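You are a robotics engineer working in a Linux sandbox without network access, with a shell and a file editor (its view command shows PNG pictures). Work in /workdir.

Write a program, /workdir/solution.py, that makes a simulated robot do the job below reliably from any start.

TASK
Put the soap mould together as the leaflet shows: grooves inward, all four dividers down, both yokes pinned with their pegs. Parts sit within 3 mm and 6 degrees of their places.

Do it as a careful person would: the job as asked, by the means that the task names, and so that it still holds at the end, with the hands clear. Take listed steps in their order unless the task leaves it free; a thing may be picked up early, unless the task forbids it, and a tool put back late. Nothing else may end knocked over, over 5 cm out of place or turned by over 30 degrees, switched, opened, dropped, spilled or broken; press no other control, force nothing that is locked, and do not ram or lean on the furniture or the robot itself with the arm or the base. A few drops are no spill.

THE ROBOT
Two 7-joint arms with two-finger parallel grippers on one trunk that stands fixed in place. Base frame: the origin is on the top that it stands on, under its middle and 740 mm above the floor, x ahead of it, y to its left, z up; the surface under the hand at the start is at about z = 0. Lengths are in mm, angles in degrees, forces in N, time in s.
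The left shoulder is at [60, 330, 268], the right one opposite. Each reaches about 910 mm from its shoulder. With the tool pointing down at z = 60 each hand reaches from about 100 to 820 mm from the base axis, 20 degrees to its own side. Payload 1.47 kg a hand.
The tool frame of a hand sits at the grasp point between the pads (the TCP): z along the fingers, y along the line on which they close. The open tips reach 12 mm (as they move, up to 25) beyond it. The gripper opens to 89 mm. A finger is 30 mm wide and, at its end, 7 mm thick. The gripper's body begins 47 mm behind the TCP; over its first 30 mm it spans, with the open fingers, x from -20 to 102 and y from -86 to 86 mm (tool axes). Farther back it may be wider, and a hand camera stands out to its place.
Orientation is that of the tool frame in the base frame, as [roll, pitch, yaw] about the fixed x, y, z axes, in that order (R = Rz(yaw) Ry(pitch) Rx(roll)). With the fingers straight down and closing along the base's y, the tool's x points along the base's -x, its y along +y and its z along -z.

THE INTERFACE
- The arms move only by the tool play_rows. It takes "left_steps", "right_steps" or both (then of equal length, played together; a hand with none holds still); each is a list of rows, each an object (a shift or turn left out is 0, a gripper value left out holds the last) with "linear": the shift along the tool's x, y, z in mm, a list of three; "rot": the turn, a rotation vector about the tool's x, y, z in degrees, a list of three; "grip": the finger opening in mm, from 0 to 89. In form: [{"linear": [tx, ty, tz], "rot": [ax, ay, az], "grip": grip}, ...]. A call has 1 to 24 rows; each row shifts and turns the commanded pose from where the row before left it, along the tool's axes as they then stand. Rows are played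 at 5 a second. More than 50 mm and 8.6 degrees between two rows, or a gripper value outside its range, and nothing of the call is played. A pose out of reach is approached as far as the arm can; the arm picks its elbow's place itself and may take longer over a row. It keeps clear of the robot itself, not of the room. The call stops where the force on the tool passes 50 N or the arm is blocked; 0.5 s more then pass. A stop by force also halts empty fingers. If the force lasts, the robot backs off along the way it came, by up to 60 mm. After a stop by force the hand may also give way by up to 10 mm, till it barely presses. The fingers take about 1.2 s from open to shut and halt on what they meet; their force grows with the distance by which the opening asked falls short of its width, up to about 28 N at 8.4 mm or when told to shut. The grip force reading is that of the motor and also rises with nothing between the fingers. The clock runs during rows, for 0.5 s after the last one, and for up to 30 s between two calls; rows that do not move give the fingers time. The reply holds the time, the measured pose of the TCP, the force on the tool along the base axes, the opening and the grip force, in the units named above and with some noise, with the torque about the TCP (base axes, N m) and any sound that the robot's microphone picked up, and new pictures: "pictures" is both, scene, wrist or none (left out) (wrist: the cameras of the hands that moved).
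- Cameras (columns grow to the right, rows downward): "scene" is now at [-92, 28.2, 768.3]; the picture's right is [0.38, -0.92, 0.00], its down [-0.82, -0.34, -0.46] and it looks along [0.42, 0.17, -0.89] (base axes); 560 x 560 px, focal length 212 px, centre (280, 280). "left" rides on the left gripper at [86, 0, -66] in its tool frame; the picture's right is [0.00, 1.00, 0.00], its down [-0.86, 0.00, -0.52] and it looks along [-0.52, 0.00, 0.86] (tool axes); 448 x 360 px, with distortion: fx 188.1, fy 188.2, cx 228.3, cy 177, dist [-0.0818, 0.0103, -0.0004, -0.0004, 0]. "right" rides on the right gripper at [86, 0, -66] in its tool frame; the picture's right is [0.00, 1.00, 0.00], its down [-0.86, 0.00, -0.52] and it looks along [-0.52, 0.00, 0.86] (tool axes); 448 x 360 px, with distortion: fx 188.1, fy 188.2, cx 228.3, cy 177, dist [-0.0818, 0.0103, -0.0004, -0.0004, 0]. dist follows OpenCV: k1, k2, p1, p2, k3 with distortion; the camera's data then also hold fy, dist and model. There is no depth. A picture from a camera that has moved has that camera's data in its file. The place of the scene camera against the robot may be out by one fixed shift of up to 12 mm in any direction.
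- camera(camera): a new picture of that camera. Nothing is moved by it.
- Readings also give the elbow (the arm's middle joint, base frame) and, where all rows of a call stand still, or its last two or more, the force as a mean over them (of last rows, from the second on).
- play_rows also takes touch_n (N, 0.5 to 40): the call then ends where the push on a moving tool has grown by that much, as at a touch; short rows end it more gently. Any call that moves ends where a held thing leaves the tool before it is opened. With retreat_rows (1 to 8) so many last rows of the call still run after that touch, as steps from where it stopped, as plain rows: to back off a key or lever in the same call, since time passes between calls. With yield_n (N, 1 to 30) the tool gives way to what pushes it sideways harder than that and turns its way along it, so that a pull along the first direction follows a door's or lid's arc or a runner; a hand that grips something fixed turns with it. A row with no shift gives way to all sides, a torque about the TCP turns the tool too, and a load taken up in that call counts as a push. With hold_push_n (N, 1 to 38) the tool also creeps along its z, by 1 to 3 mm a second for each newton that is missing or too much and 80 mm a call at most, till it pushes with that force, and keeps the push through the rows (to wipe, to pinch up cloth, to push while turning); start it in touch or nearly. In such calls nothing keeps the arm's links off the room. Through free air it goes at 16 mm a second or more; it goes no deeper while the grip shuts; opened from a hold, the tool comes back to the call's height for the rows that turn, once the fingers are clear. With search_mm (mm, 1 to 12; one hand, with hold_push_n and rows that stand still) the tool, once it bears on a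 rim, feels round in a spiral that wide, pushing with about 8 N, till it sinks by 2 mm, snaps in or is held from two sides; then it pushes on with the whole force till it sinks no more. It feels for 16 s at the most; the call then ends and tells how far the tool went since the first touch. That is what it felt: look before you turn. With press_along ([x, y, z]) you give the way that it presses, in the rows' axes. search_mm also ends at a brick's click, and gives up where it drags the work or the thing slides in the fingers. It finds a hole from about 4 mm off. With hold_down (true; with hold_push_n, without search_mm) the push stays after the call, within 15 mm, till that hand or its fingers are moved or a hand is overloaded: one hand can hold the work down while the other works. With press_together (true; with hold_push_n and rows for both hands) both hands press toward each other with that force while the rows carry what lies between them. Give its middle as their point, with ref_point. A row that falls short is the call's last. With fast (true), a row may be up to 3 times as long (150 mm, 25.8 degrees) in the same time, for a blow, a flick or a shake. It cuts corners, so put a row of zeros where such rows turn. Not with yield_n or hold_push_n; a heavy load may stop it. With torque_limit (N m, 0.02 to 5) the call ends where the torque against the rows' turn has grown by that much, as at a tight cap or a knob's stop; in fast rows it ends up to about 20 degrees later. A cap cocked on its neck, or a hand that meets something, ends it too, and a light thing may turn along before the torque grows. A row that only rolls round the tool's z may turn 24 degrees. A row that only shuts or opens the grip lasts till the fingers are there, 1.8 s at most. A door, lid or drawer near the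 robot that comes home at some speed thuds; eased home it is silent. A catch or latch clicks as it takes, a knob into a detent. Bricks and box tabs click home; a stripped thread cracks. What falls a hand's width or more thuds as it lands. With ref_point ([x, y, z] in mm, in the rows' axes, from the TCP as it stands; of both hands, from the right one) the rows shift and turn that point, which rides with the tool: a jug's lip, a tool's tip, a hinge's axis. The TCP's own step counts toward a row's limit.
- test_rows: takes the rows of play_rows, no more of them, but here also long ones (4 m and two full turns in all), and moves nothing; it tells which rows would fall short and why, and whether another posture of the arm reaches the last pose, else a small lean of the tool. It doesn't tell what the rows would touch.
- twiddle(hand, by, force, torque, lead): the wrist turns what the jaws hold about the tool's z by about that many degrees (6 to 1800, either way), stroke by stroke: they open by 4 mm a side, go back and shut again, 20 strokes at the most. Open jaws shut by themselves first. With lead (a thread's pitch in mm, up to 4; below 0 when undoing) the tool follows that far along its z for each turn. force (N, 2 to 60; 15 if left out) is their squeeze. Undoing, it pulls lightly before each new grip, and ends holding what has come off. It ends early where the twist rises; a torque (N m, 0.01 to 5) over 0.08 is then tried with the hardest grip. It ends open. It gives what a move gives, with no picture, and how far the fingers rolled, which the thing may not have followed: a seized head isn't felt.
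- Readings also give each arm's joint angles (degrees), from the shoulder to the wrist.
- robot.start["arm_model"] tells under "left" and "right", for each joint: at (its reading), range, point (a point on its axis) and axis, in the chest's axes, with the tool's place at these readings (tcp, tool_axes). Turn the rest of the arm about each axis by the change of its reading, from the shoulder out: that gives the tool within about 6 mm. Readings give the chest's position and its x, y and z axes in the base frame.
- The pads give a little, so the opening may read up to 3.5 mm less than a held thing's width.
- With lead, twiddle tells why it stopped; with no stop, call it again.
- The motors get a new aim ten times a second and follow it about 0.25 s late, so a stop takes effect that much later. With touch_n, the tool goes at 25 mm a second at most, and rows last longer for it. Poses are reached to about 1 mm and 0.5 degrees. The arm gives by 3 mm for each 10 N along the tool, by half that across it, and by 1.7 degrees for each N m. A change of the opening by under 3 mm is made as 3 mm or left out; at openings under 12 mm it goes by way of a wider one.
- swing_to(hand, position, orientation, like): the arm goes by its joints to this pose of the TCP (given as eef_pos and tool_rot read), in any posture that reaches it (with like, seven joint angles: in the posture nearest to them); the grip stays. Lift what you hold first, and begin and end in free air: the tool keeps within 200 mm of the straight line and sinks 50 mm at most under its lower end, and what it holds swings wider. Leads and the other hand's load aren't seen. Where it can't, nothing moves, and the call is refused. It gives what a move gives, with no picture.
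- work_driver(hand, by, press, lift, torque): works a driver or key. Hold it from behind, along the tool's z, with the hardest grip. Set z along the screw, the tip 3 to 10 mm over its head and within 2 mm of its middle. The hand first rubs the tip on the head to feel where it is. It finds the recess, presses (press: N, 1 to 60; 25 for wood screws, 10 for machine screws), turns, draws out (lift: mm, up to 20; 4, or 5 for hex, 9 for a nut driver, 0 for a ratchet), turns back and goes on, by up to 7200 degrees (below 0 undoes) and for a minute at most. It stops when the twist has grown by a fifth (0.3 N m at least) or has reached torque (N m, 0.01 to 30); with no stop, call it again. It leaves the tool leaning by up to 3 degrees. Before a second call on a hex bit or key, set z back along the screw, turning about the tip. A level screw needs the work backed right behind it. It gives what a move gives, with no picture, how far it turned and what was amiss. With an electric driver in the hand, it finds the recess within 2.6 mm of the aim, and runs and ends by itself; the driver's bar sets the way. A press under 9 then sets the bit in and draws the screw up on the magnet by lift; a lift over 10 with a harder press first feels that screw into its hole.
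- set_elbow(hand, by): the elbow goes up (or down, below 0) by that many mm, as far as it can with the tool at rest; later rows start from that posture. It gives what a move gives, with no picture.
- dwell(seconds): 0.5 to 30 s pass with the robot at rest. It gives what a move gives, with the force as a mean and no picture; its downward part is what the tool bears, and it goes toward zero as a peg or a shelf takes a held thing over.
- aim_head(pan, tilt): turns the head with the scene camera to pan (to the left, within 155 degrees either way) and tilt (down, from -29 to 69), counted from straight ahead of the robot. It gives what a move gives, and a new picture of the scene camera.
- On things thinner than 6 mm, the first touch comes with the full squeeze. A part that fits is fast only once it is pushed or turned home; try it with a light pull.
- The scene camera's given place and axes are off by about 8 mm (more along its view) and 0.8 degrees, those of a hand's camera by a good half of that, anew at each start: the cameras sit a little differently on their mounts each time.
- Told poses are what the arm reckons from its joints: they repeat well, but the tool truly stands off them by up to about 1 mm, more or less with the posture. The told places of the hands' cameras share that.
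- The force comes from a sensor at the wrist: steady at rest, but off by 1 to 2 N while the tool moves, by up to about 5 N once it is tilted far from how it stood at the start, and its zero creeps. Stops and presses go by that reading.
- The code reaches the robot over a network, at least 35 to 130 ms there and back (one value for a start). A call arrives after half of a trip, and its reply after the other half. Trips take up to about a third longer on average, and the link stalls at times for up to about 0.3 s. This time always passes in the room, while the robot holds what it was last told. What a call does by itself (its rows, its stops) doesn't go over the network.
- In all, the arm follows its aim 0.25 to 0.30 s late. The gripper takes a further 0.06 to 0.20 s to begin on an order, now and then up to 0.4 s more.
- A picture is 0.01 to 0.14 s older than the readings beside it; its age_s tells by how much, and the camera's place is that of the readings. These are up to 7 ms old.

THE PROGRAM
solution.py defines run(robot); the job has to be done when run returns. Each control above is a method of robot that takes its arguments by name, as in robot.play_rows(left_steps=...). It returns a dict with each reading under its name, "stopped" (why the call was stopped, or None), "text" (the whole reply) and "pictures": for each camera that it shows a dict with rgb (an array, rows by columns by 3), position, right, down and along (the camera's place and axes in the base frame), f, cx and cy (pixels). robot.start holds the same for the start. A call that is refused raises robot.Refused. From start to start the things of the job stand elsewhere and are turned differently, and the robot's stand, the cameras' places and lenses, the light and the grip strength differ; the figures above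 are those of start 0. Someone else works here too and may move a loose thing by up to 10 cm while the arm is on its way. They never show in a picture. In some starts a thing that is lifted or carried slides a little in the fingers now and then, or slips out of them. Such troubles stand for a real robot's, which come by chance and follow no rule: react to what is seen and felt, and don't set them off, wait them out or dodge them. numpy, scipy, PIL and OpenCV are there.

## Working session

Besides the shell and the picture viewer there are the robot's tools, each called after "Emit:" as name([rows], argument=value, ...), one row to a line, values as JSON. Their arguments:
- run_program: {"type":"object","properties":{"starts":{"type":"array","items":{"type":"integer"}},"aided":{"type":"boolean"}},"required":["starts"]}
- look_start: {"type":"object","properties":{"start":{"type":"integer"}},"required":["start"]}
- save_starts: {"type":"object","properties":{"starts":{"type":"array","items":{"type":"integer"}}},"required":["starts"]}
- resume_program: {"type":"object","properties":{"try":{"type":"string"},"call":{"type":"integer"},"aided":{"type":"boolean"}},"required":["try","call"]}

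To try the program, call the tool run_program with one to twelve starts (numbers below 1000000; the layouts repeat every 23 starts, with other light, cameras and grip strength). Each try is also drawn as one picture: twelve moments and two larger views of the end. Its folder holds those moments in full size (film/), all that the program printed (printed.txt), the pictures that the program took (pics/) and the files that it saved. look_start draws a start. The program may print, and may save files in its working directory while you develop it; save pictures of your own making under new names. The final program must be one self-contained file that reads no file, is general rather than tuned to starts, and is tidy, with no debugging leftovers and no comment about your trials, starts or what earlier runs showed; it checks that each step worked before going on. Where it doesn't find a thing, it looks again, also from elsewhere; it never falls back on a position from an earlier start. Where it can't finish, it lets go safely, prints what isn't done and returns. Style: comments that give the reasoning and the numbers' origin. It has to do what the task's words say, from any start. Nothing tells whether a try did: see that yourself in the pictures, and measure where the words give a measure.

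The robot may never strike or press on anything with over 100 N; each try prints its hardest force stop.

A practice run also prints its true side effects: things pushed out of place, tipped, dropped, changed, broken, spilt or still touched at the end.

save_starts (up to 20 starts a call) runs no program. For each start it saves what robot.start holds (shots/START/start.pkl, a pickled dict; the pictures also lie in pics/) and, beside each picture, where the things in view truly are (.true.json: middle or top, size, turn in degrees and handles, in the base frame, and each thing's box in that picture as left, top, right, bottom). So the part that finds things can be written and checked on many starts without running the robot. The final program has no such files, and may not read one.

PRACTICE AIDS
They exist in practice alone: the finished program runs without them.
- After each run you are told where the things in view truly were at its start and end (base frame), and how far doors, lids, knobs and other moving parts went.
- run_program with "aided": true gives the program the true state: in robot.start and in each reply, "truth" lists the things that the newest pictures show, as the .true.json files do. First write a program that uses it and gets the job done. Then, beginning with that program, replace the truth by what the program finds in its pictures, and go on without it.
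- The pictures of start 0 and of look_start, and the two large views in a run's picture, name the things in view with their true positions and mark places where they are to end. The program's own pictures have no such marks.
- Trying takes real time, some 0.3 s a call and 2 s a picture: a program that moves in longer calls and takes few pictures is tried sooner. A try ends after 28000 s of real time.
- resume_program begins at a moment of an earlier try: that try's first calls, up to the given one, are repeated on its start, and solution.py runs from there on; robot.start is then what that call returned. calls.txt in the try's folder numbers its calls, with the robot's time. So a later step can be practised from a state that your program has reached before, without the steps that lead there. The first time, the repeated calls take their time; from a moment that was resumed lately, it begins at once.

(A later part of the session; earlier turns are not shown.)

```bash
cd /workdir; cat src/10_geometry* src/15_consts* src/20_shapes*
```

```text
import collections
import contextlib
import functools
import itertools

import cv2
import numpy as np
from scipy import ndimage
from scipy.spatial.distance import cdist
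from scipy.spatial.transform import Rotation

# ---------------------------------------------------------------- poses
# A pose is a 4 x 4 matrix. Lengths are in mm, angles in degrees, forces in N.


def pose(at=(0, 0, 0), turn=(0, 0, 0)):
    """The pose at a point, turned by a rotation vector."""
    T = np.eye(4)
    T[:3, :3] = cv2.Rodrigues(np.radians(turn))[0]
    T[:3, 3] = at
    return T


def shift(x=0.0, y=0.0, z=0.0):
    return pose((x, y, z))


def spin(x=0.0, y=0.0, z=0.0):
    return pose(turn=(x, y, z))


def frame(at, y, up):
    """The pose at a point with this y axis, and its z axis as near to `up` as can be."""
    x = np.cross(y, up)
    T = pose(at)
    T[:3, :3] = np.transpose([v / norm(v) for v in (x, y, np.cross(x, y))])
    return T


def inv(T):
    out = np.eye(4)
    out[:3, :3] = T[:3, :3].T
    out[:3, 3] = -T[:3, :3].T @ T[:3, 3]
    return out


def apply(T, points):
    return np.asarray(points, float) @ T[:3, :3].T + T[:3, 3]


def turn_of(R):
    return np.degrees(Rotation.from_matrix(R[:3, :3]).as_rotvec())


def offset(T, T0):
    """Shift and turn that lead from T0 to T, in the axes that both are given in."""
    return np.r_[T[:3, 3] - T0[:3, 3], turn_of(T[:3, :3] @ T0[:3, :3].T)]


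def moved(T, step):
    """T shifted and turned about its own origin: the reverse of offset."""
    out = pose(T[:3, 3] + step[:3], step[3:])
    out[:3, :3] = out[:3, :3] @ T[:3, :3]
    return out


def yaw_of(T):
    return np.degrees(np.arctan2(T[1, 0], T[0, 0]))


def wrap(angle, period=360.0):
    return (angle + period / 2) % period - period / 2


def norm(v):
    return np.linalg.norm(v, axis=-1)


def box(x, y, z):
    """An upright box as its two corners; a single number stands for -it to +it."""
    return np.array([(-r, r) if np.isscalar(r) else sorted(r) for r in (x, y, z)], float).T


def corners(b):
    return np.array(list(itertools.product(*b.T)))


def skin(b, step=15.0):
    """Points spread over a box's faces."""
    grid = np.array(list(itertools.product(
        *(np.linspace(low, high, int(np.ceil((high - low) / step)) + 1) for low, high in b.T))))
    return grid[((grid == b[0]) | (grid == b[1])).any(1)]


def box_distance(points, boxes):
    """From points to the nearest of some boxes; below zero inside one."""
    beyond = np.maximum(boxes[:, 0] - points[:, None], points[:, None] - boxes[:, 1])
    return (norm(np.maximum(beyond, 0)) + np.minimum(beyond.max(-1), 0)).min(1)


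# ---------------------------------------------------------------- the robot
# Links in the arm's plane as (out, up) at zero angles, from robot.start['arm_model'].
UPPER_ARM, FOREARM, WRIST = np.array([52.5, 293.0]), np.array([-77.5, 342.5]), np.array([76.0, 247.0])
POSTS = np.array([(0, 0), (60, 330), (60, -330)])    # where the mast and the arms stand on the table
# The hand camera in the tool frame, as told: it leans 31 degrees toward the fingers.
HAND_CAMERA = shift(86.5, 0, -66.5) @ spin(y=-31.14) @ spin(z=90)
# Likely errors, as three shifts and three turns: a camera on its mount, an arm at its told pose.
CAMERA_MOUNT = np.array([4, 4, 8, 0.35, 0.35, 0.35])
ARM_SLACK = np.array([0.35, 0.35, 0.35, 0.04, 0.04, 0.04])
EDGE_NOISE = 0.4                # pixels, on a clear edge


def tip_reach(opening):
    """How far the finger tips stand beyond the TCP: they come forward on an arc as they shut."""
    return np.interp(opening, (0, 20, 40, 60, 75, 89), (25, 24.8, 23.3, 20, 16.5, 12))


def gripper_boxes(opening):
    """The hand in the tool frame, as its camera shows it: tips, fingers, links, body."""
    tip, half = tip_reach(opening), opening / 2
    pieces = [(15, half, half + 7, tip - 17, tip), (15, half, half + 12, tip - 37, tip - 15),
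              (18, half + 2, half + 22, tip - 50, tip - 35), (18, half + 2, half + 42, -50, tip - 45)]
    return np.array([box(x, (s * y0, s * y1), (z0, z1)) for x, y0, y1, z0, z1 in pieces for s in (1, -1)]
                    + [box((-20, 45), 86, (-120, -47))])


def hand_boxes(opening):
    """The fingers, the knuckles, the body and the camera, in the tool frame."""
    rest = [box((-22, 45), min(86, opening / 2 + 48), (-80, -47)), box(40, 52, (-170, -80)),
            box((45, 104), 25, (-105, -47))]
    return np.array([*gripper_boxes(opening)[:-1], *rest])


@functools.cache
def hand_skin(opening):
    return np.concatenate([skin(b) for b in hand_boxes(opening)])


class Shape:
    """A part as boxes less cut-outs, with the edges that a camera can see on it.

    Its origin is the middle of its underside, x runs along it and y through its thickness.
    `falls` are the turns that bring it onto the other faces on which it can come to rest.
    """

    def __init__(self, name, colour, solids, cuts=(), rings=(), rods=(), falls=()):
        self.name, self.colour, self.rods = name, colour, rods
        self.bounds = np.array([np.min(solids, (0, 1)), np.max(solids, (0, 1))])
        self.size = self.bounds[1] - self.bounds[0]
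        grid = [np.unique(np.array([*solids, *cuts])[:, :, k]) for k in range(3)]
        mids = np.stack(np.meshgrid(*[(g[1:] + g[:-1]) / 2 for g in grid], indexing='ij'), -1)
        full = np.zeros(mids.shape[:3], bool)
        for blocks, value in ((solids, True), (cuts, False)):
            for b in blocks:
                full[((mids > b[0]) & (mids < b[1])).all(-1)] = value
        self.boxes = self._merge_cells(grid, full)
        self.hull = np.array(solids)
        outer = corners(self.bounds) * (np.sqrt(2), np.sqrt(2), 1) if rods else corners(self.bounds)
        self.rests = [shift(z=-apply(T, outer)[:, 2].min()) @ T for T in (np.eye(4), *falls)]
        edges = [] if rods else self._find_edges(grid, full)
        for x, y, z, radius in rings:
            a = np.linspace(0, 2 * np.pi, 13)
            # The chords' middles, where they are sampled, lie on the circle.
            r = radius / np.cos(a[1] / 2)
            rim = np.c_[x + r * np.cos(a), y + r * np.sin(a), np.full(len(a), z)]
            edges += list(zip(rim[:-1], rim[1:]))
        self.edges = np.array(edges)

    @staticmethod
    def _merge_cells(grid, full):
        left, boxes = full.copy(), []
        while left.any():
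            lo = np.argwhere(left)[0]
            hi = lo + 1
            for k in (2, 1, 0):
                while hi[k] < full.shape[k]:
                    hi[k] += 1
                    if not full[tuple(map(slice, lo, hi))].all():
                        hi[k] -= 1
                        break
            left[tuple(map(slice, lo, hi))] = False
            boxes.append([[g[i] for g, i in zip(grid, end)] for end in (lo, hi)])
        return np.array(boxes)

    @staticmethod
    def _find_edges(grid, full):
        """A grid line is an edge where one or three of the four cells round it are filled."""
        edges = []
        for k in range(3):
            a, b = (k + 1) % 3, (k + 2) % 3
            f = np.pad(full.transpose(k, a, b), 1).astype(int)
            odd = (f[:, 1:, 1:] + f[:, :-1, 1:] + f[:, 1:, :-1] + f[:, :-1, :-1]) % 2
            for i, j in np.argwhere(odd.any(0)):
                for run in np.flatnonzero(np.diff(odd[:, i, j])).reshape(-1, 2):
                    ends = np.zeros((2, 3))
                    ends[:, k], ends[:, a], ends[:, b] = grid[k][run], grid[a][i], grid[b][j]
                    edges.append(ends)
        return edges

    def edges_from(self, eye):
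        """The edges, with the outlines of the round pieces as they show from a point."""
        edges = list(self.edges)
        for radius, z0, z1 in self.rods:
            a = np.arctan2(eye[1], eye[0])
            half = np.arccos(radius / max(norm(eye[:2]), radius))
            for b in (a - half, a + half):
                edges.append([[radius * np.cos(b), radius * np.sin(b), z] for z in (z0, z1)])
        return np.array(edges)

    def distance(self, points):
        return box_distance(points, self.hull)


class Leaflet(Shape):
    """A wedge whose face leans back by 28 degrees. Steps inside it stand for what it hides."""
    yaws = range(-30, 31)                       # it faces the robot

    def __init__(self):
        super().__init__('leaflet', 'other', [box((0.53 * z - 96, 96 - 0.2 * z), 210, (0, z)) for z in range(1, 266, 33)])

    def distance(self, points):
        face = (0.53 * points[:, 2] - points[:, 0] - 96.5) / np.hypot(1, 0.53)
        return np.maximum(face, box_distance(points, self.bounds[None])) - FURNITURE_MARGIN


class Pot(Shape):
    """A round pot with two wire handles that stand out along the table."""
    yaws = (0,)

    def __init__(self):
        super().__init__('pot', 'other', [box(x, y, (0, 130)) for x, y in ((87, 37), (67, 67), (37, 87))])

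    def distance(self, points):
        handles = box_distance(points, box(55, 141, (85, 125))[None])
        return np.minimum(handles, np.maximum(norm(points[:, :2]) - 95, points[:, 2] - 130)) - FURNITURE_MARGIN


FURNITURE = Leaflet(), Pot()
FURNITURE_MARGIN = 4.0                          # these two are placed less finely than the parts

# ---------------------------------------------------------------- the kit
# Sizes come from fitting these shapes to close-up pictures; the play is 0.5 to 1 mm a side.
POCKET_Y, POCKET_FLOOR, BASE_TOP, RIM = 45.5, 11.0, 20.0, 77.0
END_X, DIVIDER_X = (-104.2, 104.2), (-58.5, -19.5, 19.5, 58.5)
HOLDER_X, HOLDER_FLOOR = (-105, -55, -5, 45), 4.0
YOKE_LEGS, PEG_SHANK = 16.0, 30.0

BASE = Shape('mould base', 'red', [box(150, 72, (0, BASE_TOP))],
             [box(130.5, (y - 8.5, y + 8.5), (POCKET_FLOOR, BASE_TOP)) for y in (-POCKET_Y, POCKET_Y)])
# The grooves face -y.
SIDE = Shape('grooved side', 'ochre', [box(130, 8, (0, 66))],
             [box((x - half, x + half), (-8, -2.9), (0, 66))
              for places, half in ((END_X, 9.75), (DIVIDER_X, 3.25)) for x in places],
             falls=[spin(x=90), spin(x=-90)])
END = Shape('end block', 'red', [box(41.5, 9, (0, 56.5))], rings=[(0, 0, 56.5, 4.4)],
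            falls=[spin(x=90), spin(y=90)])
DIVIDER = Shape('divider', 'steel', [box(41.6, 2.5, (0, 56)), box(15.7, 2.5, (56, 76))], falls=[spin(x=90)])
YOKE = Shape('yoke', 'blue', [box(68, 10, (0, 30))], [box(54, 10, (0, YOKE_LEGS))], rings=[(0, 0, 30, 4.4)],
             falls=[spin(x=90), spin(x=180)])
# A round piece hides at least as much as the square box that fits inside it.
PEG = Shape('peg', 'red', [box(2.3, 2.3, (0, PEG_SHANK)), box(6.3, 6.3, (PEG_SHANK, 49))],
            rings=[(0, 0, PEG_SHANK, 9), (0, 0, 45.7, 9)], rods=[(3.3, 2, PEG_SHANK), (9, PEG_SHANK, 45.7)],
            falls=[spin(x=90), spin(x=180)])
HOLDER = Shape('divider holder', 'green', [box(130, 50, (0, 18))],
               [box((x - 3.25, x + 3.25), 42.5, (HOLDER_FLOOR, 18)) for x in HOLDER_X],
               rings=[(105, y, 18, 4.6) for y in (-25, 25)])
```

```bash
cd /workdir; cat src/30_fit*
```

```text
# ---------------------------------------------------------------- pictures
class Camera:
    """What has been learnt about how a camera truly sits on its mount."""

    def __init__(self):
        self.error = np.zeros(6)                # shift and turn, in the camera's own axes
        self.table_hue = np.zeros(2)


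class View:
    """A picture, the pose it was taken from, and the hand in it."""

    def __init__(self, picture, camera, tool, opening):
        self.camera, self.tool, self.opening = camera, tool, opening
        self.rgb = picture['rgb'].astype(np.float32)
        self.focal = np.array([picture['f'], picture['fy']])
        self.centre = np.array([picture['cx'], picture['cy']]) - 0.5   # told from the pixels' corner
        self.dist = picture['dist']
        self.slack = np.zeros(6)                # how far the arm stood off its told pose

    @property
    def eye(self):
        error = self.camera.error + self.slack
        return self.tool @ HAND_CAMERA @ pose(error[:3], error[3:])

    @property
    def true_tool(self):
        return self.eye @ inv(HAND_CAMERA @ pose(self.camera.error[:3], self.camera.error[3:]))

    def as_told(self, T):
        """What the arm's readings would be with the tool truly at a pose near this one."""
        return self.tool @ inv(self.true_tool) @ T

    def pixels(self, q):
        """Where points, given in the camera's axes, show in the picture."""
        k1, k2, p1, p2 = self.dist[:4]
        depth = np.maximum(q[..., 2], 1e-3)
        x, y = np.clip(q[..., 0] / depth, -4, 4), np.clip(q[..., 1] / depth, -4, 4)
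        r2 = x * x + y * y
        d = 1 + k1 * r2 + k2 * r2 * r2
        u = x * d + 2 * p1 * x * y + p2 * (r2 + 2 * x * x)
        v = y * d + 2 * p2 * x * y + p1 * (r2 + 2 * y * y)
        return np.stack([u, v], -1) * self.focal + self.centre

    def inside(self, uv, margin=3):
        h, w = self.rgb.shape[:2]
        return ((uv > margin) & (uv < (w - 1 - margin, h - 1 - margin))).all(-1)

    def shows(self, points):
        """The points' pixels, and which of them are in the picture and not behind the hand."""
        q = apply(inv(self.eye), points)
        uv = self.pixels(q)
        ok = self.inside(uv) & (q[..., 2] > 15)
        return uv, ok & (sample(self.hand_mask, uv) == 0)

    def outline(self, T, boxes, grow):
        """The pixels that the boxes cover."""
        mask = np.zeros(self.rgb.shape[:2], np.uint8)
        blend = np.linspace(0, 1, 7)[:, None, None, None]
        for b in boxes:
            q = apply(inv(self.eye) @ T, corners(b))
            q = (q[:, None] * blend + q * (1 - blend)).reshape(-1, 3)
            q = q[q[:, 2] > 0.4 * norm(q[:, :2])]
            if len(q) > 2:
                cv2.fillConvexPoly(mask, cv2.convexHull(np.rint(self.pixels(q)).astype(np.int32)), 255)
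        return cv2.dilate(mask, np.ones((2 * grow + 1, 2 * grow + 1), np.uint8))

    def hand_mask(self):
        return self.outline(self.tool, gripper_boxes(self.opening), 4)

    def hue(self):
        """Red against green and green against blue, which shade leaves much the same."""
        log = np.log(cv2.GaussianBlur(self.rgb, (0, 0), 1.0) + 3)
        return log[..., :2] - log[..., 1:]

    def colours(self):
        """How much each pixel looks like each material, judged against the table's hue."""
        a, b = np.moveaxis(self.hue - self.camera.table_hue, -1, 0).astype(np.float32)
        # Shade and gloss draw each wood out into a slanting band of hues; the limits run between the bands.
        red = ramp(a - 0.42 * b, 0.05, 0.10)
        table = ramp(np.abs(a - 0.3 * b), 0.06, 0.03) * ramp(np.abs(b - 0.05), 0.2, 0.13)
        return {'red': red,
                'ochre': ramp(a - 0.27 * b, 0.025, 0.055) * ramp(b, 0.0, 0.07) * (1 - red),
                'green': ramp(-a, 0.10, 0.18) * ramp(b - a, 0.0, 0.08),
                'steel': 0.4 + 0.6 * ramp(-a, 0.03, 0.08),   # grey, or whatever it mirrors
                'blue': ramp(-b, 0.36, 0.48),
                'table': table, 'other': 1 - table}

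    def blockers(self):
        fat = gripper_boxes(self.opening) + np.array([[-1.2], [1.2]])
        return [(self.tool, fat)]


def ramp(value, zero, one):
    return np.clip((value - zero) / (one - zero), 0, 1)


def sample(image, uv):
    flat = uv.reshape(-1, 2).astype(np.float32)
    count = len(flat)
    flat = np.pad(flat, ((0, 1024 - count % 1024), (0, 0))).reshape(-1, 1024, 2)
    out = cv2.remap(image, flat, None, cv2.INTER_LINEAR, borderMode=cv2.BORDER_REPLICATE)
    return out.reshape(-1, *image.shape[2:])[:count].reshape(*uv.shape[:-1], *image.shape[2:])


def hidden(eye, points, blockers):
    """Which points lie behind one of the boxes, as seen from the eye."""
    out = np.zeros(len(points), bool)
    for T, boxes in blockers:
        back = inv(T)
        start = apply(back, eye)
        ray = (apply(back, points) - start)[:, None] + 1e-9
        # The boxes are shrunk a little so that they do not hide their own edges.
        t0, t1 = (boxes[:, 0] + 0.05 - start) / ray, (boxes[:, 1] - 0.05 - start) / ray
        enter, leave = np.minimum(t0, t1).max(-1), np.maximum(t0, t1).min(-1)
        out |= ((enter < leave) & (enter < 1) & (enter > 0)).any(-1)
    return out


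# ---------------------------------------------------------------- fitting shapes to pictures
class Body:
    """A thing with a pose: on the table (no parent), on another body, or in a hand.

    In a hand, its parent is its pose in the tool frame when the fingers shut.
    """

    def __init__(self, shape, T, sigma, parent=None):
        self.shape = shape
        self.lost = False                       # whether it has to be looked for anew
        self.put(T, sigma, parent)

    def put(self, T, sigma, parent=None):
        """Expect it at T, to within sigma (three shifts, three turns), in its parent's axes."""
        self.T, self.expected, self.sigma, self.parent = T, T, np.array(sigma, float), parent

    def frame(self, view=None):
        if self.parent is None:
            return np.eye(4)
        return view.true_tool @ self.parent if self.held else self.parent.world(view)

    def world(self, view=None):
        return self.frame(view) @ self.T

    def distance(self, points):
        return self.shape.distance(apply(inv(self.world()), points))

    @property
    def middle(self):
        return apply(self.world(), self.shape.bounds.mean(0))

    @property
    def held(self):
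        return isinstance(self.parent, np.ndarray)

    @property
    def in_hand(self):
        return self.parent @ self.T

    @property
    def root(self):
        return self.parent.root if isinstance(self.parent, Body) else self


class Edges:
    """Points on a body's edges that a view shows, and where the picture has those edges."""

    def __init__(self, view, body, blockers, step=7.0):
        self.view, self.body = view, body
        T = body.world(view)
        to_camera = inv(view.eye) @ T
        ends = body.shape.edges_from(inv(to_camera)[:3, 3])
        lengths = norm(ends[:, 1] - ends[:, 0])
        # Cut the edges into pieces of about `step` pixels at their nearest.
        nearest = np.maximum(norm(apply(to_camera, ends.mean(1))) - lengths / 4, 50)
        counts = np.ceil(lengths * view.focal[0] / nearest / step).astype(int)
        edge = np.repeat(np.arange(len(ends)), counts)
        along = np.concatenate([(np.arange(n) + 0.5) / n for n in counts])
        run = (ends[:, 1] - ends[:, 0])[edge]
        points = ends[edge, 0] + run * along[:, None]
        piece = run / counts[edge, None]
        uv = view.pixels(apply(to_camera, points))
        span = (view.pixels(apply(to_camera, points + piece / 2)) - uv) * 2
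        keep = view.inside(uv) & (apply(to_camera, points)[:, 2] > 15) & (norm(span) > 0.8)
        keep[keep] = ~hidden(view.eye[:3, 3], apply(T, points[keep]), blockers)
        self.points, self.uv, self.span, self.edge = points[keep], uv[keep], span[keep], edge[keep]
        self.along = along[keep]
        self.length = norm(self.span)
        self.normal = self.span[:, ::-1] * (1, -1) / self.length[:, None]

    def gaps(self, others):
        """Pixels from each point to the next edge beside it."""
        uv, normal, length = (np.concatenate([getattr(e, k) for e in others])
                              for k in ('uv', 'normal', 'length'))
        own = np.concatenate([e.edge if e is self else -np.ones(len(e.edge)) for e in others])
        tangent = self.span / self.length[:, None]
        across = np.abs(self.normal @ uv.T - (self.normal * self.uv).sum(1)[:, None])
        along = np.abs(tangent @ uv.T - (tangent * self.uv).sum(1)[:, None])
        beside = ((along < length / 2 + 0.2) & (np.abs(self.normal @ normal.T) > 0.8)
                  & (self.edge[:, None] != own))
        return np.where(beside, across, 99).min(1, initial=99)

    def measure(self, reach, others):
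        """Look up to `reach` pixels to both sides for the clearest change of colour."""
        steps = np.arange(-2 * reach - 3, 2 * reach + 3.5) / 2
        uv = (self.uv[:, None, None] + self.normal[:, None, None] * steps[:, None, None]
              + self.span[:, None, None] * np.linspace(-0.35, 0.35, 5)[:, None])
        profile = sample(self.view.rgb, uv).mean(2)
        level = profile.mean((1, 2))[:, None] + 25
        change = profile[:, 3:] + profile[:, 2:-1] - profile[:, 1:-2] - profile[:, :-3]
        steps = steps[:-3] + 0.75
        # Shadows change the brightness only, so a change of hue counts for more.
        hue = profile.mean(1, keepdims=True) + 1
        hue /= norm(hue)[..., None]
        bright = (change * hue).sum(-1)
        strength = np.sqrt(bright ** 2 + 4 * norm(change - bright[..., None] * hue) ** 2) / level
        mid = strength[:, 1:-1]
        peaks = np.where((mid >= strength[:, :-2]) & (mid >= strength[:, 2:]), mid, 0)
        rank = np.minimum(peaks, 0.4 + peaks / 10) * np.exp(-(steps[1:-1] / reach) ** 2)
        rows, best = np.arange(len(rank)), rank.argmax(1)
        a, b, c = (strength[rows, best + k] for k in range(3))
        self.found = steps[best + 1] + np.clip((a - c) / (a - 2 * b + c - 1e-9), -1, 1) / 4
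        self.peaks, self.strength = peaks, peaks[rows, best]
        # Edges under 3 pixels apart blur into each other; faint ones drown in the grain.
        self.apart = np.clip((self.gaps(others) - 1.5) / 2, 0.03, 1)
        self.weight = (self.apart * np.clip(self.length / 6, 0, 1)
                       * np.clip((self.strength - 0.08) / 0.3, 0, 1))

    def residual(self):
        q = apply(inv(self.view.eye) @ self.body.world(self.view), self.points)
        return ((self.view.pixels(q) - self.uv) * self.normal).sum(1) - self.found, q


def trace(view, bodies, scenery, reach):
    blockers = view.blockers() + [(b.world(view), b.shape.boxes) for b in {*bodies, *scenery}]
    traces = [e for e in (Edges(view, b, blockers) for b in bodies) if len(e.uv)]
    for e in traces:
        e.measure(reach, traces)
    return traces


def fit(views, shown, scenery=(), reaches=(4, 3, 2, 2), calibrate=False, only=None):
    """Move the bodies till their edges lie on the pictures' edges (robust Gauss-Newton).

    With `calibrate` the cameras' mounts are fitted too; with `only`, nothing moves but that body
    and what it carries. Returns the edges as last measured.
    """
    bodies = [only] if only else shown
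    cameras = list({v.camera: 0 for v in views}) if calibrate else []
    loose = [] if only else views
    sigma = np.concatenate([b.sigma for b in bodies] + [CAMERA_MOUNT for _ in cameras]
                           + [ARM_SLACK for _ in loose])
    slots = {key: 6 * k + np.arange(6) for k, key in enumerate([*bodies, *cameras, *loose])}
    traces = []
    for reach in reaches:
        traces = [e for view in views for e in trace(view, shown, scenery, reach)]
        for cut in (1.5 * reach, reach, 0.6 * reach):
            state = np.concatenate([offset(b.T, b.expected) for b in bodies]
                                   + [c.error for c in cameras] + [v.slack for v in loose])
            H, g = np.diag(sigma ** -2.0), state / sigma ** 2
            for e in traces:
                r, q = e.residual()
                columns, J = jacobian(e, q, slots)
                w = e.weight * np.clip(1 - (r / cut) ** 2, 0, 1) ** 2 / EDGE_NOISE ** 2
                H[np.ix_(columns, columns)] += J.T @ (J * w[:, None])
                g[columns] += J.T @ (r * w)
            step = -np.linalg.solve(H, g)
            for b in bodies:
                b.T = moved(b.T, step[slots[b]])
            for c in cameras:
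                c.error = c.error + step[slots[c]]
            for v in loose:
                v.slack = v.slack + step[slots[v]]
    spread = np.sqrt(np.diag(np.linalg.inv(H)))
    for key in [*bodies, *cameras]:
        key.spread = spread[slots[key]]
    return traces


def jacobian(e, q, slots):
    """How the edge points' residuals change with the unknowns that they depend on."""
    view = e.view
    here = view.pixels(q)
    slope = np.stack([((view.pixels(q + d) - here) * e.normal).sum(1) / 0.01
                      for d in np.eye(3) * 0.01], 1)
    blocks, body, eye = {}, e.body, inv(view.eye)
    while isinstance(body, Body):
        frame = eye @ body.frame(view)
        arm = q - apply(frame, body.T[:3, 3])
        blocks[body] = np.c_[slope @ frame[:3, :3], np.radians(np.cross(arm, slope)) @ frame[:3, :3]]
        body = body.parent
    blocks[view.camera] = -np.c_[slope, np.radians(np.cross(q, slope))]
    if body is None:
        blocks[view] = blocks[view.camera]
    keys = [k for k in blocks if k in slots]
    return np.concatenate([slots[k] for k in keys]), np.hstack([blocks[k] for k in keys])


def leverage(traces, body):
    """The body's three loosest ways, how they move each edge point, and the say that each point has.

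    Long edges tell nothing of how far along them a thing lies, so the few short ones count for more.
    """
    ways = np.argsort(body.sigma)[3:]
    J = np.concatenate([jacobian(e, e.residual()[1], {body: np.arange(6)})[1][:, ways] for e in traces])
    weight = np.concatenate([e.apart * np.minimum(e.length, 6) for e in traces])
    # A way that moves less than some 30 pixels of edge by 3 pixels is left to the expectation.
    known = J.T @ (J * weight[:, None]) + np.diag(270 / body.sigma[ways] ** 2)
    return ways, J, weight * (J @ np.linalg.inv(known) * J).sum(1) / 6 + weight / (2 * weight.sum() + 20)


def sweep(views, body, shown, scenery, reach=14):
    """Try a grid of poses in the body's three loosest ways; returns the one at which most edges match.

    The fine fit only finds the nearest edge, which may be the wrong one of several side by side.
    """
    traces = [e for view in views for e in trace(view, shown, scenery, reach)]
    if not traces:
        return body.T
    ways, J, say = leverage(traces, body)
    peaks = np.concatenate([ramp(e.peaks, 0.08, 0.4) for e in traces])
    peaks = np.pad(cv2.dilate(peaks, np.ones((1, 3), np.uint8)), ((0, 0), (1, 1)))
    peaks = cv2.GaussianBlur(peaks, (5, 1), 0.8)
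    rows = np.searchsorted(np.cumsum(say), (np.arange(400) + 0.5) / 400 * say.sum())
    # About one pixel from step to step, out to one and a half sigma.
    spans = 1.5 * body.sigma[ways]
    counts = np.clip(spans * np.percentile(np.abs(J[rows]), 90, axis=0), 1, 12).astype(int)
    steps = np.array(list(itertools.product(*(np.linspace(-s, s, 2 * n + 1) for s, n in zip(spans, counts)))))
    columns = np.clip(np.rint(2 * steps @ J[rows].T + (peaks.shape[1] - 1) / 2), 0, peaks.shape[1] - 1)
    score = peaks[rows, columns.astype(int)].mean(1)
    step = np.zeros(6)
    step[ways] = steps[np.argmax(score - 0.03 * norm(steps / spans))]
    return moved(body.T, step)


def hits(e):
    """From 0 to 1 for each point: whether the picture has an edge right there."""
    return ramp(e.strength, 0.08, 0.25) * ramp(np.abs(e.residual()[0]), 1.0, 0.5)


def agreement(traces, unseen=0.0):
    """The share of the edges' length along which the pictures do have an edge; `unseen` if none shows."""
    weights = [e.apart * np.minimum(e.length, 6) for e in traces]
    return (sum(w @ hits(e) for w, e in zip(weights, traces)) + 10 * unseen) / (sum(w.sum() for w in weights) + 10)


def track(views, body, shown, scenery, starts, allowed=lambda T: True):
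    """Fit a body from several starts; a later one has to match clearly better than an earlier one.

    Returns how well the edges that place the body match, from 0 to 1.
    """
    best = -1.0, body.T
    for body.T in starts:
        traces = fit(views, shown, scenery, (3, 2), only=body)
        match = leverage(traces, body)[2] @ np.concatenate([hits(e) for e in traces]) if traces else 0.0
        if match > best[0] + 0.04 and allowed(body.T):
            best = match, body.T
    match, body.T = best
    return match
```

```bash
cd /workdir; cat src/35_find*
```

```text
# ---------------------------------------------------------------- finding things
MATCH, SURE = 0.42, 0.62                        # true things match by 0.5 to 0.9, look-alikes by under 0.35
CHANCE = np.random.default_rng(0)
ON_TABLE = (8, 8, 0.1, 0.03, 0.03, 8)           # a thing that rests there can only slide and turn
FALLEN = (3, 3, 2.5, 2.5, 2.5, 3)               # one that leans on something is free in all ways
IN_HOLDER = (0.5, 0.5, 0.1, 0.7, 0.1, 0.5)
CELL = 3.0                                      # mm; a little more than a survey picture's pixel


def first_calibration(views):
    """Place a camera roughly by its own open fingers, and learn the table's hue in it."""
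    camera = views[0].camera
    grey = cv2.GaussianBlur(np.mean([v.rgb for v in views], (0, 3)), (0, 0), 1.0)
    half, tip, t = views[0].opening / 2, tip_reach(views[0].opening), np.linspace(0.15, 0.85, 6)[:, None]
    # The finger's edges that stand against the background, each with the way into the finger.
    rims = [((15, half + 1, tip), (15, half + 7, tip), (-1, 0, -1)),
            ((15, half, tip), (-15, half, tip), (0, 1, -1)),
            ((-15, half, tip), (-15, half, tip - 30), (1, 1, 0)),
            ((15, half + 7, tip), (15, half + 7, tip - 15), (-1, -1, 0))]
    pairs = np.array([[(a + t * np.subtract(b, a) + k * np.array(inward)) * (1, s, 1)
                       for a, b, inward in rims for s in (1, -1)] for k in (0.8, -0.8)])
    q = apply(inv(HAND_CAMERA), pairs.reshape(2, -1, 3))
    across = np.arange(-14, 14.1)
    shifts = np.array(list(itertools.product(across, across, 2 * across)))
    inner, outer = (sample(np.log(grey + 5), views[0].pixels(side - shifts[:, None])) for side in q)
    # The true fingers are a little rounder than these rims, which the constant makes up for.
    camera.error[:3] = shifts[np.minimum(outer - inner, 0.6).mean(1).argmax()] + (0.3, 0.8, -2.8)
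    # Between the arms and before the leaflet, most of what shows is bare table.
    spots = np.array(list(itertools.product(range(130, 480, 10), range(-370, 500, 10), [0])))
    camera.table_hue = np.median(np.concatenate(
        [sample(v.hue, uv[ok]) for v in views for uv, ok in [v.shows(spots)]]), 0)


def lattice(low, high, cell):
    return np.stack(np.meshgrid(*(np.arange(a, b, cell) for a, b in zip(low, high)), indexing='ij'), -1)


def at_height(xy, height):
    return np.concatenate([xy, np.full_like(xy[..., :1], height)], -1)


class Room:
    """The table's extent, and the walls beside it."""

    def __init__(self, views):
        xy = lattice((-200, -1200), (1000, 1400), 6.0)
        points = at_height(xy, 0)
        bare = np.zeros(xy.shape[:2], bool)
        for view in views:
            uv, ok = view.shows(points)
            wood = cv2.erode(cv2.medianBlur(view.colours['table'], 5), np.ones((3, 3), np.uint8))
            bare |= ok & (sample(wood, uv) > 0.5) & (norm(points - view.eye[:3, 3]) < 800)
        # Specks of the table's colour turn up elsewhere too; the table is the one wide patch.
        wide = ndimage.binary_opening(bare, iterations=5)
        patches = ndimage.label(ndimage.binary_dilation(wide, iterations=7))[0] * wide
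        table = patches == np.bincount(patches[wide]).argmax()
        self.low, self.high = xy[table].min(0), xy[table].max(0)
        # Walls run 25 mm beyond the far and left edges. The far one can pass for table, which is 840 deep.
        self.high[0] = min(self.high[0], self.low[0] + 840)
        self.walls = self.high + 25


class Chart:
    """The table, or a square of it, on which the pictures are laid over one another."""

    def __init__(self, views, room, middle=(0, 0), half=np.inf):
        self.views, self.room, self.half = views, room, half
        self.xy = lattice(np.maximum(room.low, np.subtract(middle, half)),
                          np.minimum(room.high, np.add(middle, half)), CELL)

    def share(self, colour, heights, known):
        """How much each cell has that colour at all these heights, leaving out what known things cover."""
        points = np.array([at_height(self.xy, h) for h in heights])
        total, weight = np.zeros((2, *points.shape[:3]), np.float32)
        for view in self.views:
            uv, ok = view.shows(points)
            covered = np.zeros(view.rgb.shape[:2], np.uint8)
            for body in known:
                covered |= view.outline(body.world(view), body.shape.boxes, 2)
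            # The floor is red too, so rays that pass the table's edge tell nothing.
            eye = view.eye[:3, 3]
            ends = (eye + (points - eye) * eye[2] / (eye[2] - points[..., 2:]))[..., :2]
            ok &= ((ends > self.room.low + 12) & (ends < self.room.high - 12)).all(-1)
            w = (ok & (sample(covered, uv) == 0)) * (400 / norm(points - eye)) ** 2
            total += w * sample(view.colours[colour], uv)
            weight += w
        return (total / (weight + 0.05)).min(0)

    def footing(self, shape, known):
        """Where the leaflet or the pot stands at the back of the table. Only the front half of its foot shows."""
        share, best = self.share(shape.colour, [3], known), (-np.inf, None)
        grid = at_height(lattice((-270, -270), (271, 271), CELL), 3)
        for yaw in shape.yaws:
            beyond = shape.distance(apply(spin(z=-yaw), grid).reshape(-1, 3)).reshape(grid.shape[:2])
            inside, around = ((grid[..., 0] < -20) * band for band in (ramp(beyond, 1.5, -1.5), ramp(np.abs(beyond - 9), 9, 6)))
            kernel = (inside / inside.sum() - around / around.sum()).astype(np.float32)
            score = cv2.filter2D(share, -1, kernel, borderType=cv2.BORDER_CONSTANT) * (self.xy[..., 0] > 520)
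            cell = np.unravel_index(score.argmax(), score.shape)
            best = max(best, (score[cell], pose((*self.xy[cell], 0), (0, 0, yaw))), key=lambda b: b[0])
        log('footing', shape.name, float(best[0]), best[1][:2, 3], yaw_of(best[1]))  #DBG
        return best[1]

    def candidates(self, shape, rest, known, count):
        """The likeliest poses for a shape lying as in `rest`: its colour inside, another around."""
        extent = apply(rest, corners(shape.bounds))
        half, middle = np.ptp(extent, axis=0)[:2] / 2, extent.mean(0)
        # Only a cell right under the thing has its colour at both the foot and the top of its bulk.
        bulk = apply(rest, max(shape.boxes, key=lambda b: np.prod(b[1] - b[0])))[:, 2]
        share = self.share(shape.colour, np.interp((0.15, 0.85), (0, 1), bulk), known)
        span = CELL * int((norm(half) + 30) / CELL)
        grid = lattice((-span, -span), (span + 1, span + 1), CELL)
        yaws = np.arange(0, 180, np.clip(300 / half.max(), 2, 30))
        scores = []
        for yaw in yaws:
            beyond = (np.abs(grid @ spin(z=yaw)[:2, :2]) - half).max(-1)
            inside, around = ramp(beyond, 1, -2), ramp(np.abs(beyond - 9), 9, 6)
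            kernel = inside / inside.sum() - around / around.sum()
            scores.append(cv2.filter2D(share, -1, kernel.astype(np.float32), borderType=cv2.BORDER_CONSTANT))
        best, turn = np.max(scores, 0), np.argmax(scores, 0)
        for _ in range(count):
            if best.max() < 0.1:
                return
            cell = np.unravel_index(best.argmax(), best.shape)
            for half_turn in (0, 180):
                yield pose((*self.xy[cell], 0), (0, 0, yaws[turn[cell]] + half_turn)) @ shift(*-middle[:2]) @ rest
            best[norm(self.xy - self.xy[cell]) < max(20, half.max() / 2)] = 0


def likeness(views, body, scenery):
    """How much the pictures have the body's colour where they should show it."""
    grid = np.array(list(itertools.product((0.15, 0.5, 0.85), repeat=3)))
    boxes = body.shape.boxes
    points = (boxes[:, :1] + grid * (boxes[:, 1:] - boxes[:, :1])).reshape(-1, 3)
    volume = np.repeat(np.prod(boxes[:, 1] - boxes[:, 0], 1), len(grid))
    hit = total = 0.0
    for view in views:
        world = apply(body.world(view), points)
        uv, ok = view.shows(world)
        ok &= ~hidden(view.eye[:3, 3], world, [(b.world(view), b.shape.boxes) for b in scenery if b is not body])
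        weight = ok * volume / volume.sum() * (400 / norm(world - view.eye[:3, 3])) ** 2
        hit += (weight * sample(view.colours[body.shape.colour], uv)).sum()
        total += weight.sum()
    return hit / (total + 0.02)


def family(body, bodies):
    """A body and all that rests on it."""
    return [body] + [b for b in bodies if b.root is body and b is not body]


def settle(views, body, bodies):
    """Fit one body with what it carries, and say from 0 to 1 how well the pictures match it."""
    body.T = sweep(views, body, family(body, bodies), bodies)
    traces = fit(views, family(body, bodies), bodies, (3, 2), only=body)
    return agreement(traces) * np.sqrt(likeness(views, body, bodies))


class Clues:
    """What in a view may belong to a lost part: its colour, and the edges that no known thing accounts for."""
    WAYS = 8                                    # directions of edges

    def __init__(self, view, colour, known, cloud):
        self.view, self.colour = view, view.colours[colour]
        uv, ok = view.shows(cloud)
        self.depth = np.full(np.add(view.rgb.shape[:2], 2) // 3, np.inf)
        np.minimum.at(self.depth, tuple(uv[ok].T[::-1].astype(int) // 3), norm(cloud[ok] - view.eye[:3, 3]))
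        # The leaflet shows look-alikes of all the parts.
        self.mask = np.max([view.hand_mask] + [view.outline(b.T, b.shape.boxes, 3) for b in known if b.shape in FURNITURE], 0)
        taken = self.mask.copy()
        for e in trace(view, known, known, 1):
            lines = np.rint(np.stack([e.uv - e.span / 2, e.uv + e.span / 2], 1)).astype(np.int32)
            cv2.polylines(taken, list(lines), False, 255, 3)
        level = cv2.GaussianBlur(np.log(view.rgb + 25), (0, 0), 0.9)
        slopes = np.gradient(3 * level - 2 * level.mean(2, keepdims=True), axis=(1, 0))
        whole = norm(np.hypot(*slopes)) + 1e-6
        self.edges = []
        for angle in np.arange(self.WAYS) * np.pi / self.WAYS:
            across = norm(slopes[1] * np.cos(angle) - slopes[0] * np.sin(angle))
            self.edges.append((ramp(across, 0.03, 0.12) * (across / whole) ** 6 * (taken == 0)).astype(np.float32))

    def blur(self, pixels):
        wide = np.ones((2 * pixels + 1, 2 * pixels + 1), np.uint8)
        self.near = np.array([cv2.GaussianBlur(cv2.dilate(e, wide), (0, 0), 0.7 + pixels / 2) for e in self.edges])

    def read(self, points, runs):
        """For points on edges that run this way: whether they show, and the edge and colour found there."""
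        view, eye = self.view, inv(self.view.eye).astype(np.float32)
        q, way = points @ eye[:3, :3].T + eye[:3, 3], runs @ eye[:3, :3].T
        uv = view.pixels(q)
        u, v = np.moveaxis(np.clip(uv + 0.5, 0, np.subtract(view.rgb.shape[1::-1], 1)).astype(int), -1, 0)
        shows = view.inside(uv) & (self.mask[v, u] == 0) & (norm(q) < self.depth[v // 3, u // 3] + 9)
        across = way[..., :2] * q[..., 2:] - q[..., :2] * way[..., 2:]
        angle = np.rint(np.arctan2(across[..., 1], across[..., 0]) / np.pi * self.WAYS).astype(int) % self.WAYS
        return shows, self.near[angle, v, u], self.colour[v, u]


def tumbles(views, shape, known, was):
    """Likely poses of a thing that fell from the pose `was`, and may have come to rest on or against others.

    Random poses are let down onto what is known to be there, and the best are varied ever more finely.
    """
    centre = shape.bounds.mean(0)
    middle = apply(was, centre)[:2]
    cloud = np.concatenate([apply(b.world(), skin(piece, 2.5))
                            for b in known if b.shape not in FURNITURE for piece in b.shape.boxes])
    clues = [Clues(view, shape.colour, known, cloud) for view in views]
    heights = np.zeros((400, 400), np.float32)
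    cell = lambda p: tuple(np.clip((p[..., k] - middle[k]) / CELL + 200, 0, 399).astype(int) for k in (0, 1))
    np.maximum.at(heights, cell(cloud), cloud[:, 2])
    # Points spread evenly along the edges, and a few inside the thing.
    edges = shape.edges_from((0, 500, 0)) - centre
    runs = edges[:, 1] - edges[:, 0]
    steps = np.interp((np.arange(40) + 0.5) / 40, np.r_[0, np.cumsum(norm(runs))] / norm(runs).sum(), range(len(runs) + 1))
    rim, runs = edges[steps.astype(int), 0] + runs[steps.astype(int)] * (steps % 1)[:, None], runs[steps.astype(int)]
    bulk = max(shape.boxes, key=lambda b: np.prod(b[1] - b[0])) - centre
    inner = bulk[0] + (bulk[1] - bulk[0]) * np.array(list(itertools.product((0.15, 0.5, 0.85), (0.5,), (0.2, 0.8))))
    points, runs = np.r_[rim, inner].astype(np.float32), np.r_[runs, inner].astype(np.float32)
    feet = (np.concatenate([skin(b, 14) for b in shape.hull]) - centre).astype(np.float32)

    def judge(places, turns):
        """A place is x, y and how far the thing has sunk into a slot too narrow for the map of heights."""
        R = turns.as_matrix().astype(np.float32).transpose(0, 2, 1)
        low = feet @ R + at_height(places[:, :2], 0)[:, None]
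        z = np.maximum((heights[cell(low)] - low[..., 2]).max(1) - np.abs(places[:, 2]), -low[..., 2].min(1))
        at = np.c_[places[:, :2], z].astype(np.float32)
        shows, edge, colour = np.array([c.read(points @ R + at[:, None], runs @ R) for c in clues]).swapaxes(0, 1)
        mean = lambda value, part: ((shows * value)[..., part].sum((0, 2))
                                    / (shows[..., part].sum((0, 2)) + 0.2 * shows[:, 0, part].size))
        return at, mean(edge, slice(len(rim))) + 0.4 * mean(colour, slice(len(rim), None))

    # A third of them lie level and a third lean, mostly about their length.
    count = 30000
    turn = functools.partial(Rotation.from_rotvec, degrees=True)
    rests = Rotation.from_matrix(np.array(shape.rests)[CHANCE.integers(len(shape.rests), size=2 * count), :3, :3])
    leans = turn(CHANCE.normal(0, (30, 10, 0), (2 * count, 3)) * (np.arange(2 * count) % 2)[:, None])
    fallen = turn(np.outer(CHANCE.uniform(0, 360, 2 * count), (0, 0, 1))) * leans * rests
    # The rest are caught right under where they fell, turned in their own plane.
    caught = (Rotation.from_matrix(was[:3, :3]) * turn(CHANCE.normal(0, (10, 0, 5), (count, 3)))
              * turn(np.outer(CHANCE.uniform(0, 360, count), (0, 1, 0))))
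    under = np.c_[(CHANCE.normal(0, (25, 10, 0), (count, 3)) @ was[:3, :3].T)[:, :2], CHANCE.uniform(0, 15, count)]
    places = np.r_[CHANCE.normal(0, (60, 60, 0), (2 * count, 3)), under] + (*middle, 0)
    turns = Rotation.concatenate([fallen, caught])
    for pixels, keep in ((3, 600), (2, 200), (2, 80), (1, 30), (1, 12), (0, 6)):
        for c in clues:
            c.blur(pixels)
        at, score = map(np.concatenate, zip(*(judge(places[k:k + 3000], turns[k:k + 3000])
                                              for k in range(0, len(places), 3000))))
        # Only the best of each cluster goes on, so that one good guess does not crowd out the others.
        ends = turns.apply(shape.size * (0.5, 0, 0)), turns.apply(shape.size * (0, 0, 0.5))
        best = []
        for k in np.argsort(-score)[:6000]:
            if len(best) < keep and all(norm(at[best] - at[k]) + norm(ends[1][best] - ends[1][k])
                                        + np.minimum(*(norm(ends[0][best] - s * ends[0][k]) for s in (1, -1))) > 14):
                best.append(k)
        found = [pose(at[k], turns[k].as_rotvec(True)) @ shift(*-centre) for k in best]
        again = np.repeat(best, 12000 // keep if keep > 50 else 200)
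        size = (0.7 + pixels) * CHANCE.uniform(0, 1.6, (len(again), 1))
        places = places[again] + size * CHANCE.normal(0, (1, 1, 0.4), (len(again), 3))
        turns = turns[again] * turn(size * CHANCE.normal(0, 90 / shape.size[[2, 0, 0]].clip(40), (len(again), 3)))
    return found


def turn_hole_up(views, body):
    """An end block looks the same either way up but for its hole: turn it over if that shows at the other side."""
    def dark(T):
        total = 0.0
        for view in views:
            uv, ok = view.shows(apply(T, [(x, 0, END.size[2]) for x in (0, -12, 12)]))
            ray = apply(inv(T), view.eye[:3, 3]) - (0, 0, END.size[2])
            hole, *face = sample(view.rgb, uv).mean(1)
            if ok.all() and ray[2] > 0.3 * norm(ray):
                total += (0.75 - hole / np.mean(face)) * ray[2] / norm(ray) * (200 / norm(ray)) ** 2
        return total

    flip = shift(z=END.size[2]) @ spin(x=180)
    if body.shape is END and dark(body.world() @ flip) > dark(body.world()) + 0.1:
        body.put(body.T @ flip, body.sigma, body.parent)
        return True
    return False


def search(chart, body, bodies, guesses, rests, slanting=False):
    """Try the body at the guesses and the likeliest places; leave it at the best, and return that match.

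    Where it may be `slanting` and none of these is convincing, it is tried in all ways.
    """
    shape, others = body.shape, [b for b in bodies if b.root is not body]
    best = [-1.0, body.T]

    def attempt(poses, sigma, lead):
        bar = best[0] + lead
        for T in poses:
            body.put(T, sigma)
            # The robot's own feet have the grey and the straight edges of a divider.
            match = settle(chart.views, body, bodies) * (norm(POSTS - body.middle[:2]).min() > 70)
            if match > max(bar, best[0]):
                best[:] = match, body.T

    attempt(guesses, ON_TABLE, 0)
    for rest in rests:
        attempt(chart.candidates(shape, rest, others, min(3, len(chart.views))), ON_TABLE, 0.04)
    if slanting and best[0] < SURE:
        at = apply(best[1], shape.bounds.mean(0))
        attempt([pose(at, (0, 0, yaw)) @ shift(*-at) @ best[1] for yaw in range(24, 360, 24)], ON_TABLE, 0)
    if slanting and best[0] < SURE:
        was = guesses[0] if chart.half < np.inf else best[1]
        middle = apply(was, shape.bounds.mean(0))[:2]
        # The nearest views do; with more freedom a wrong pose fits better too, so it has to lead clearly.
        near = sorted(chart.views, key=lambda v: norm(v.eye[:2, 3] - middle) - 500 * v.shows([(*middle, 0)])[1][0])
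        attempt(tumbles(near[:5], shape, others, was), FALLEN, 0.05)
    body.put(best[1], ON_TABLE)
    return best[0]
```

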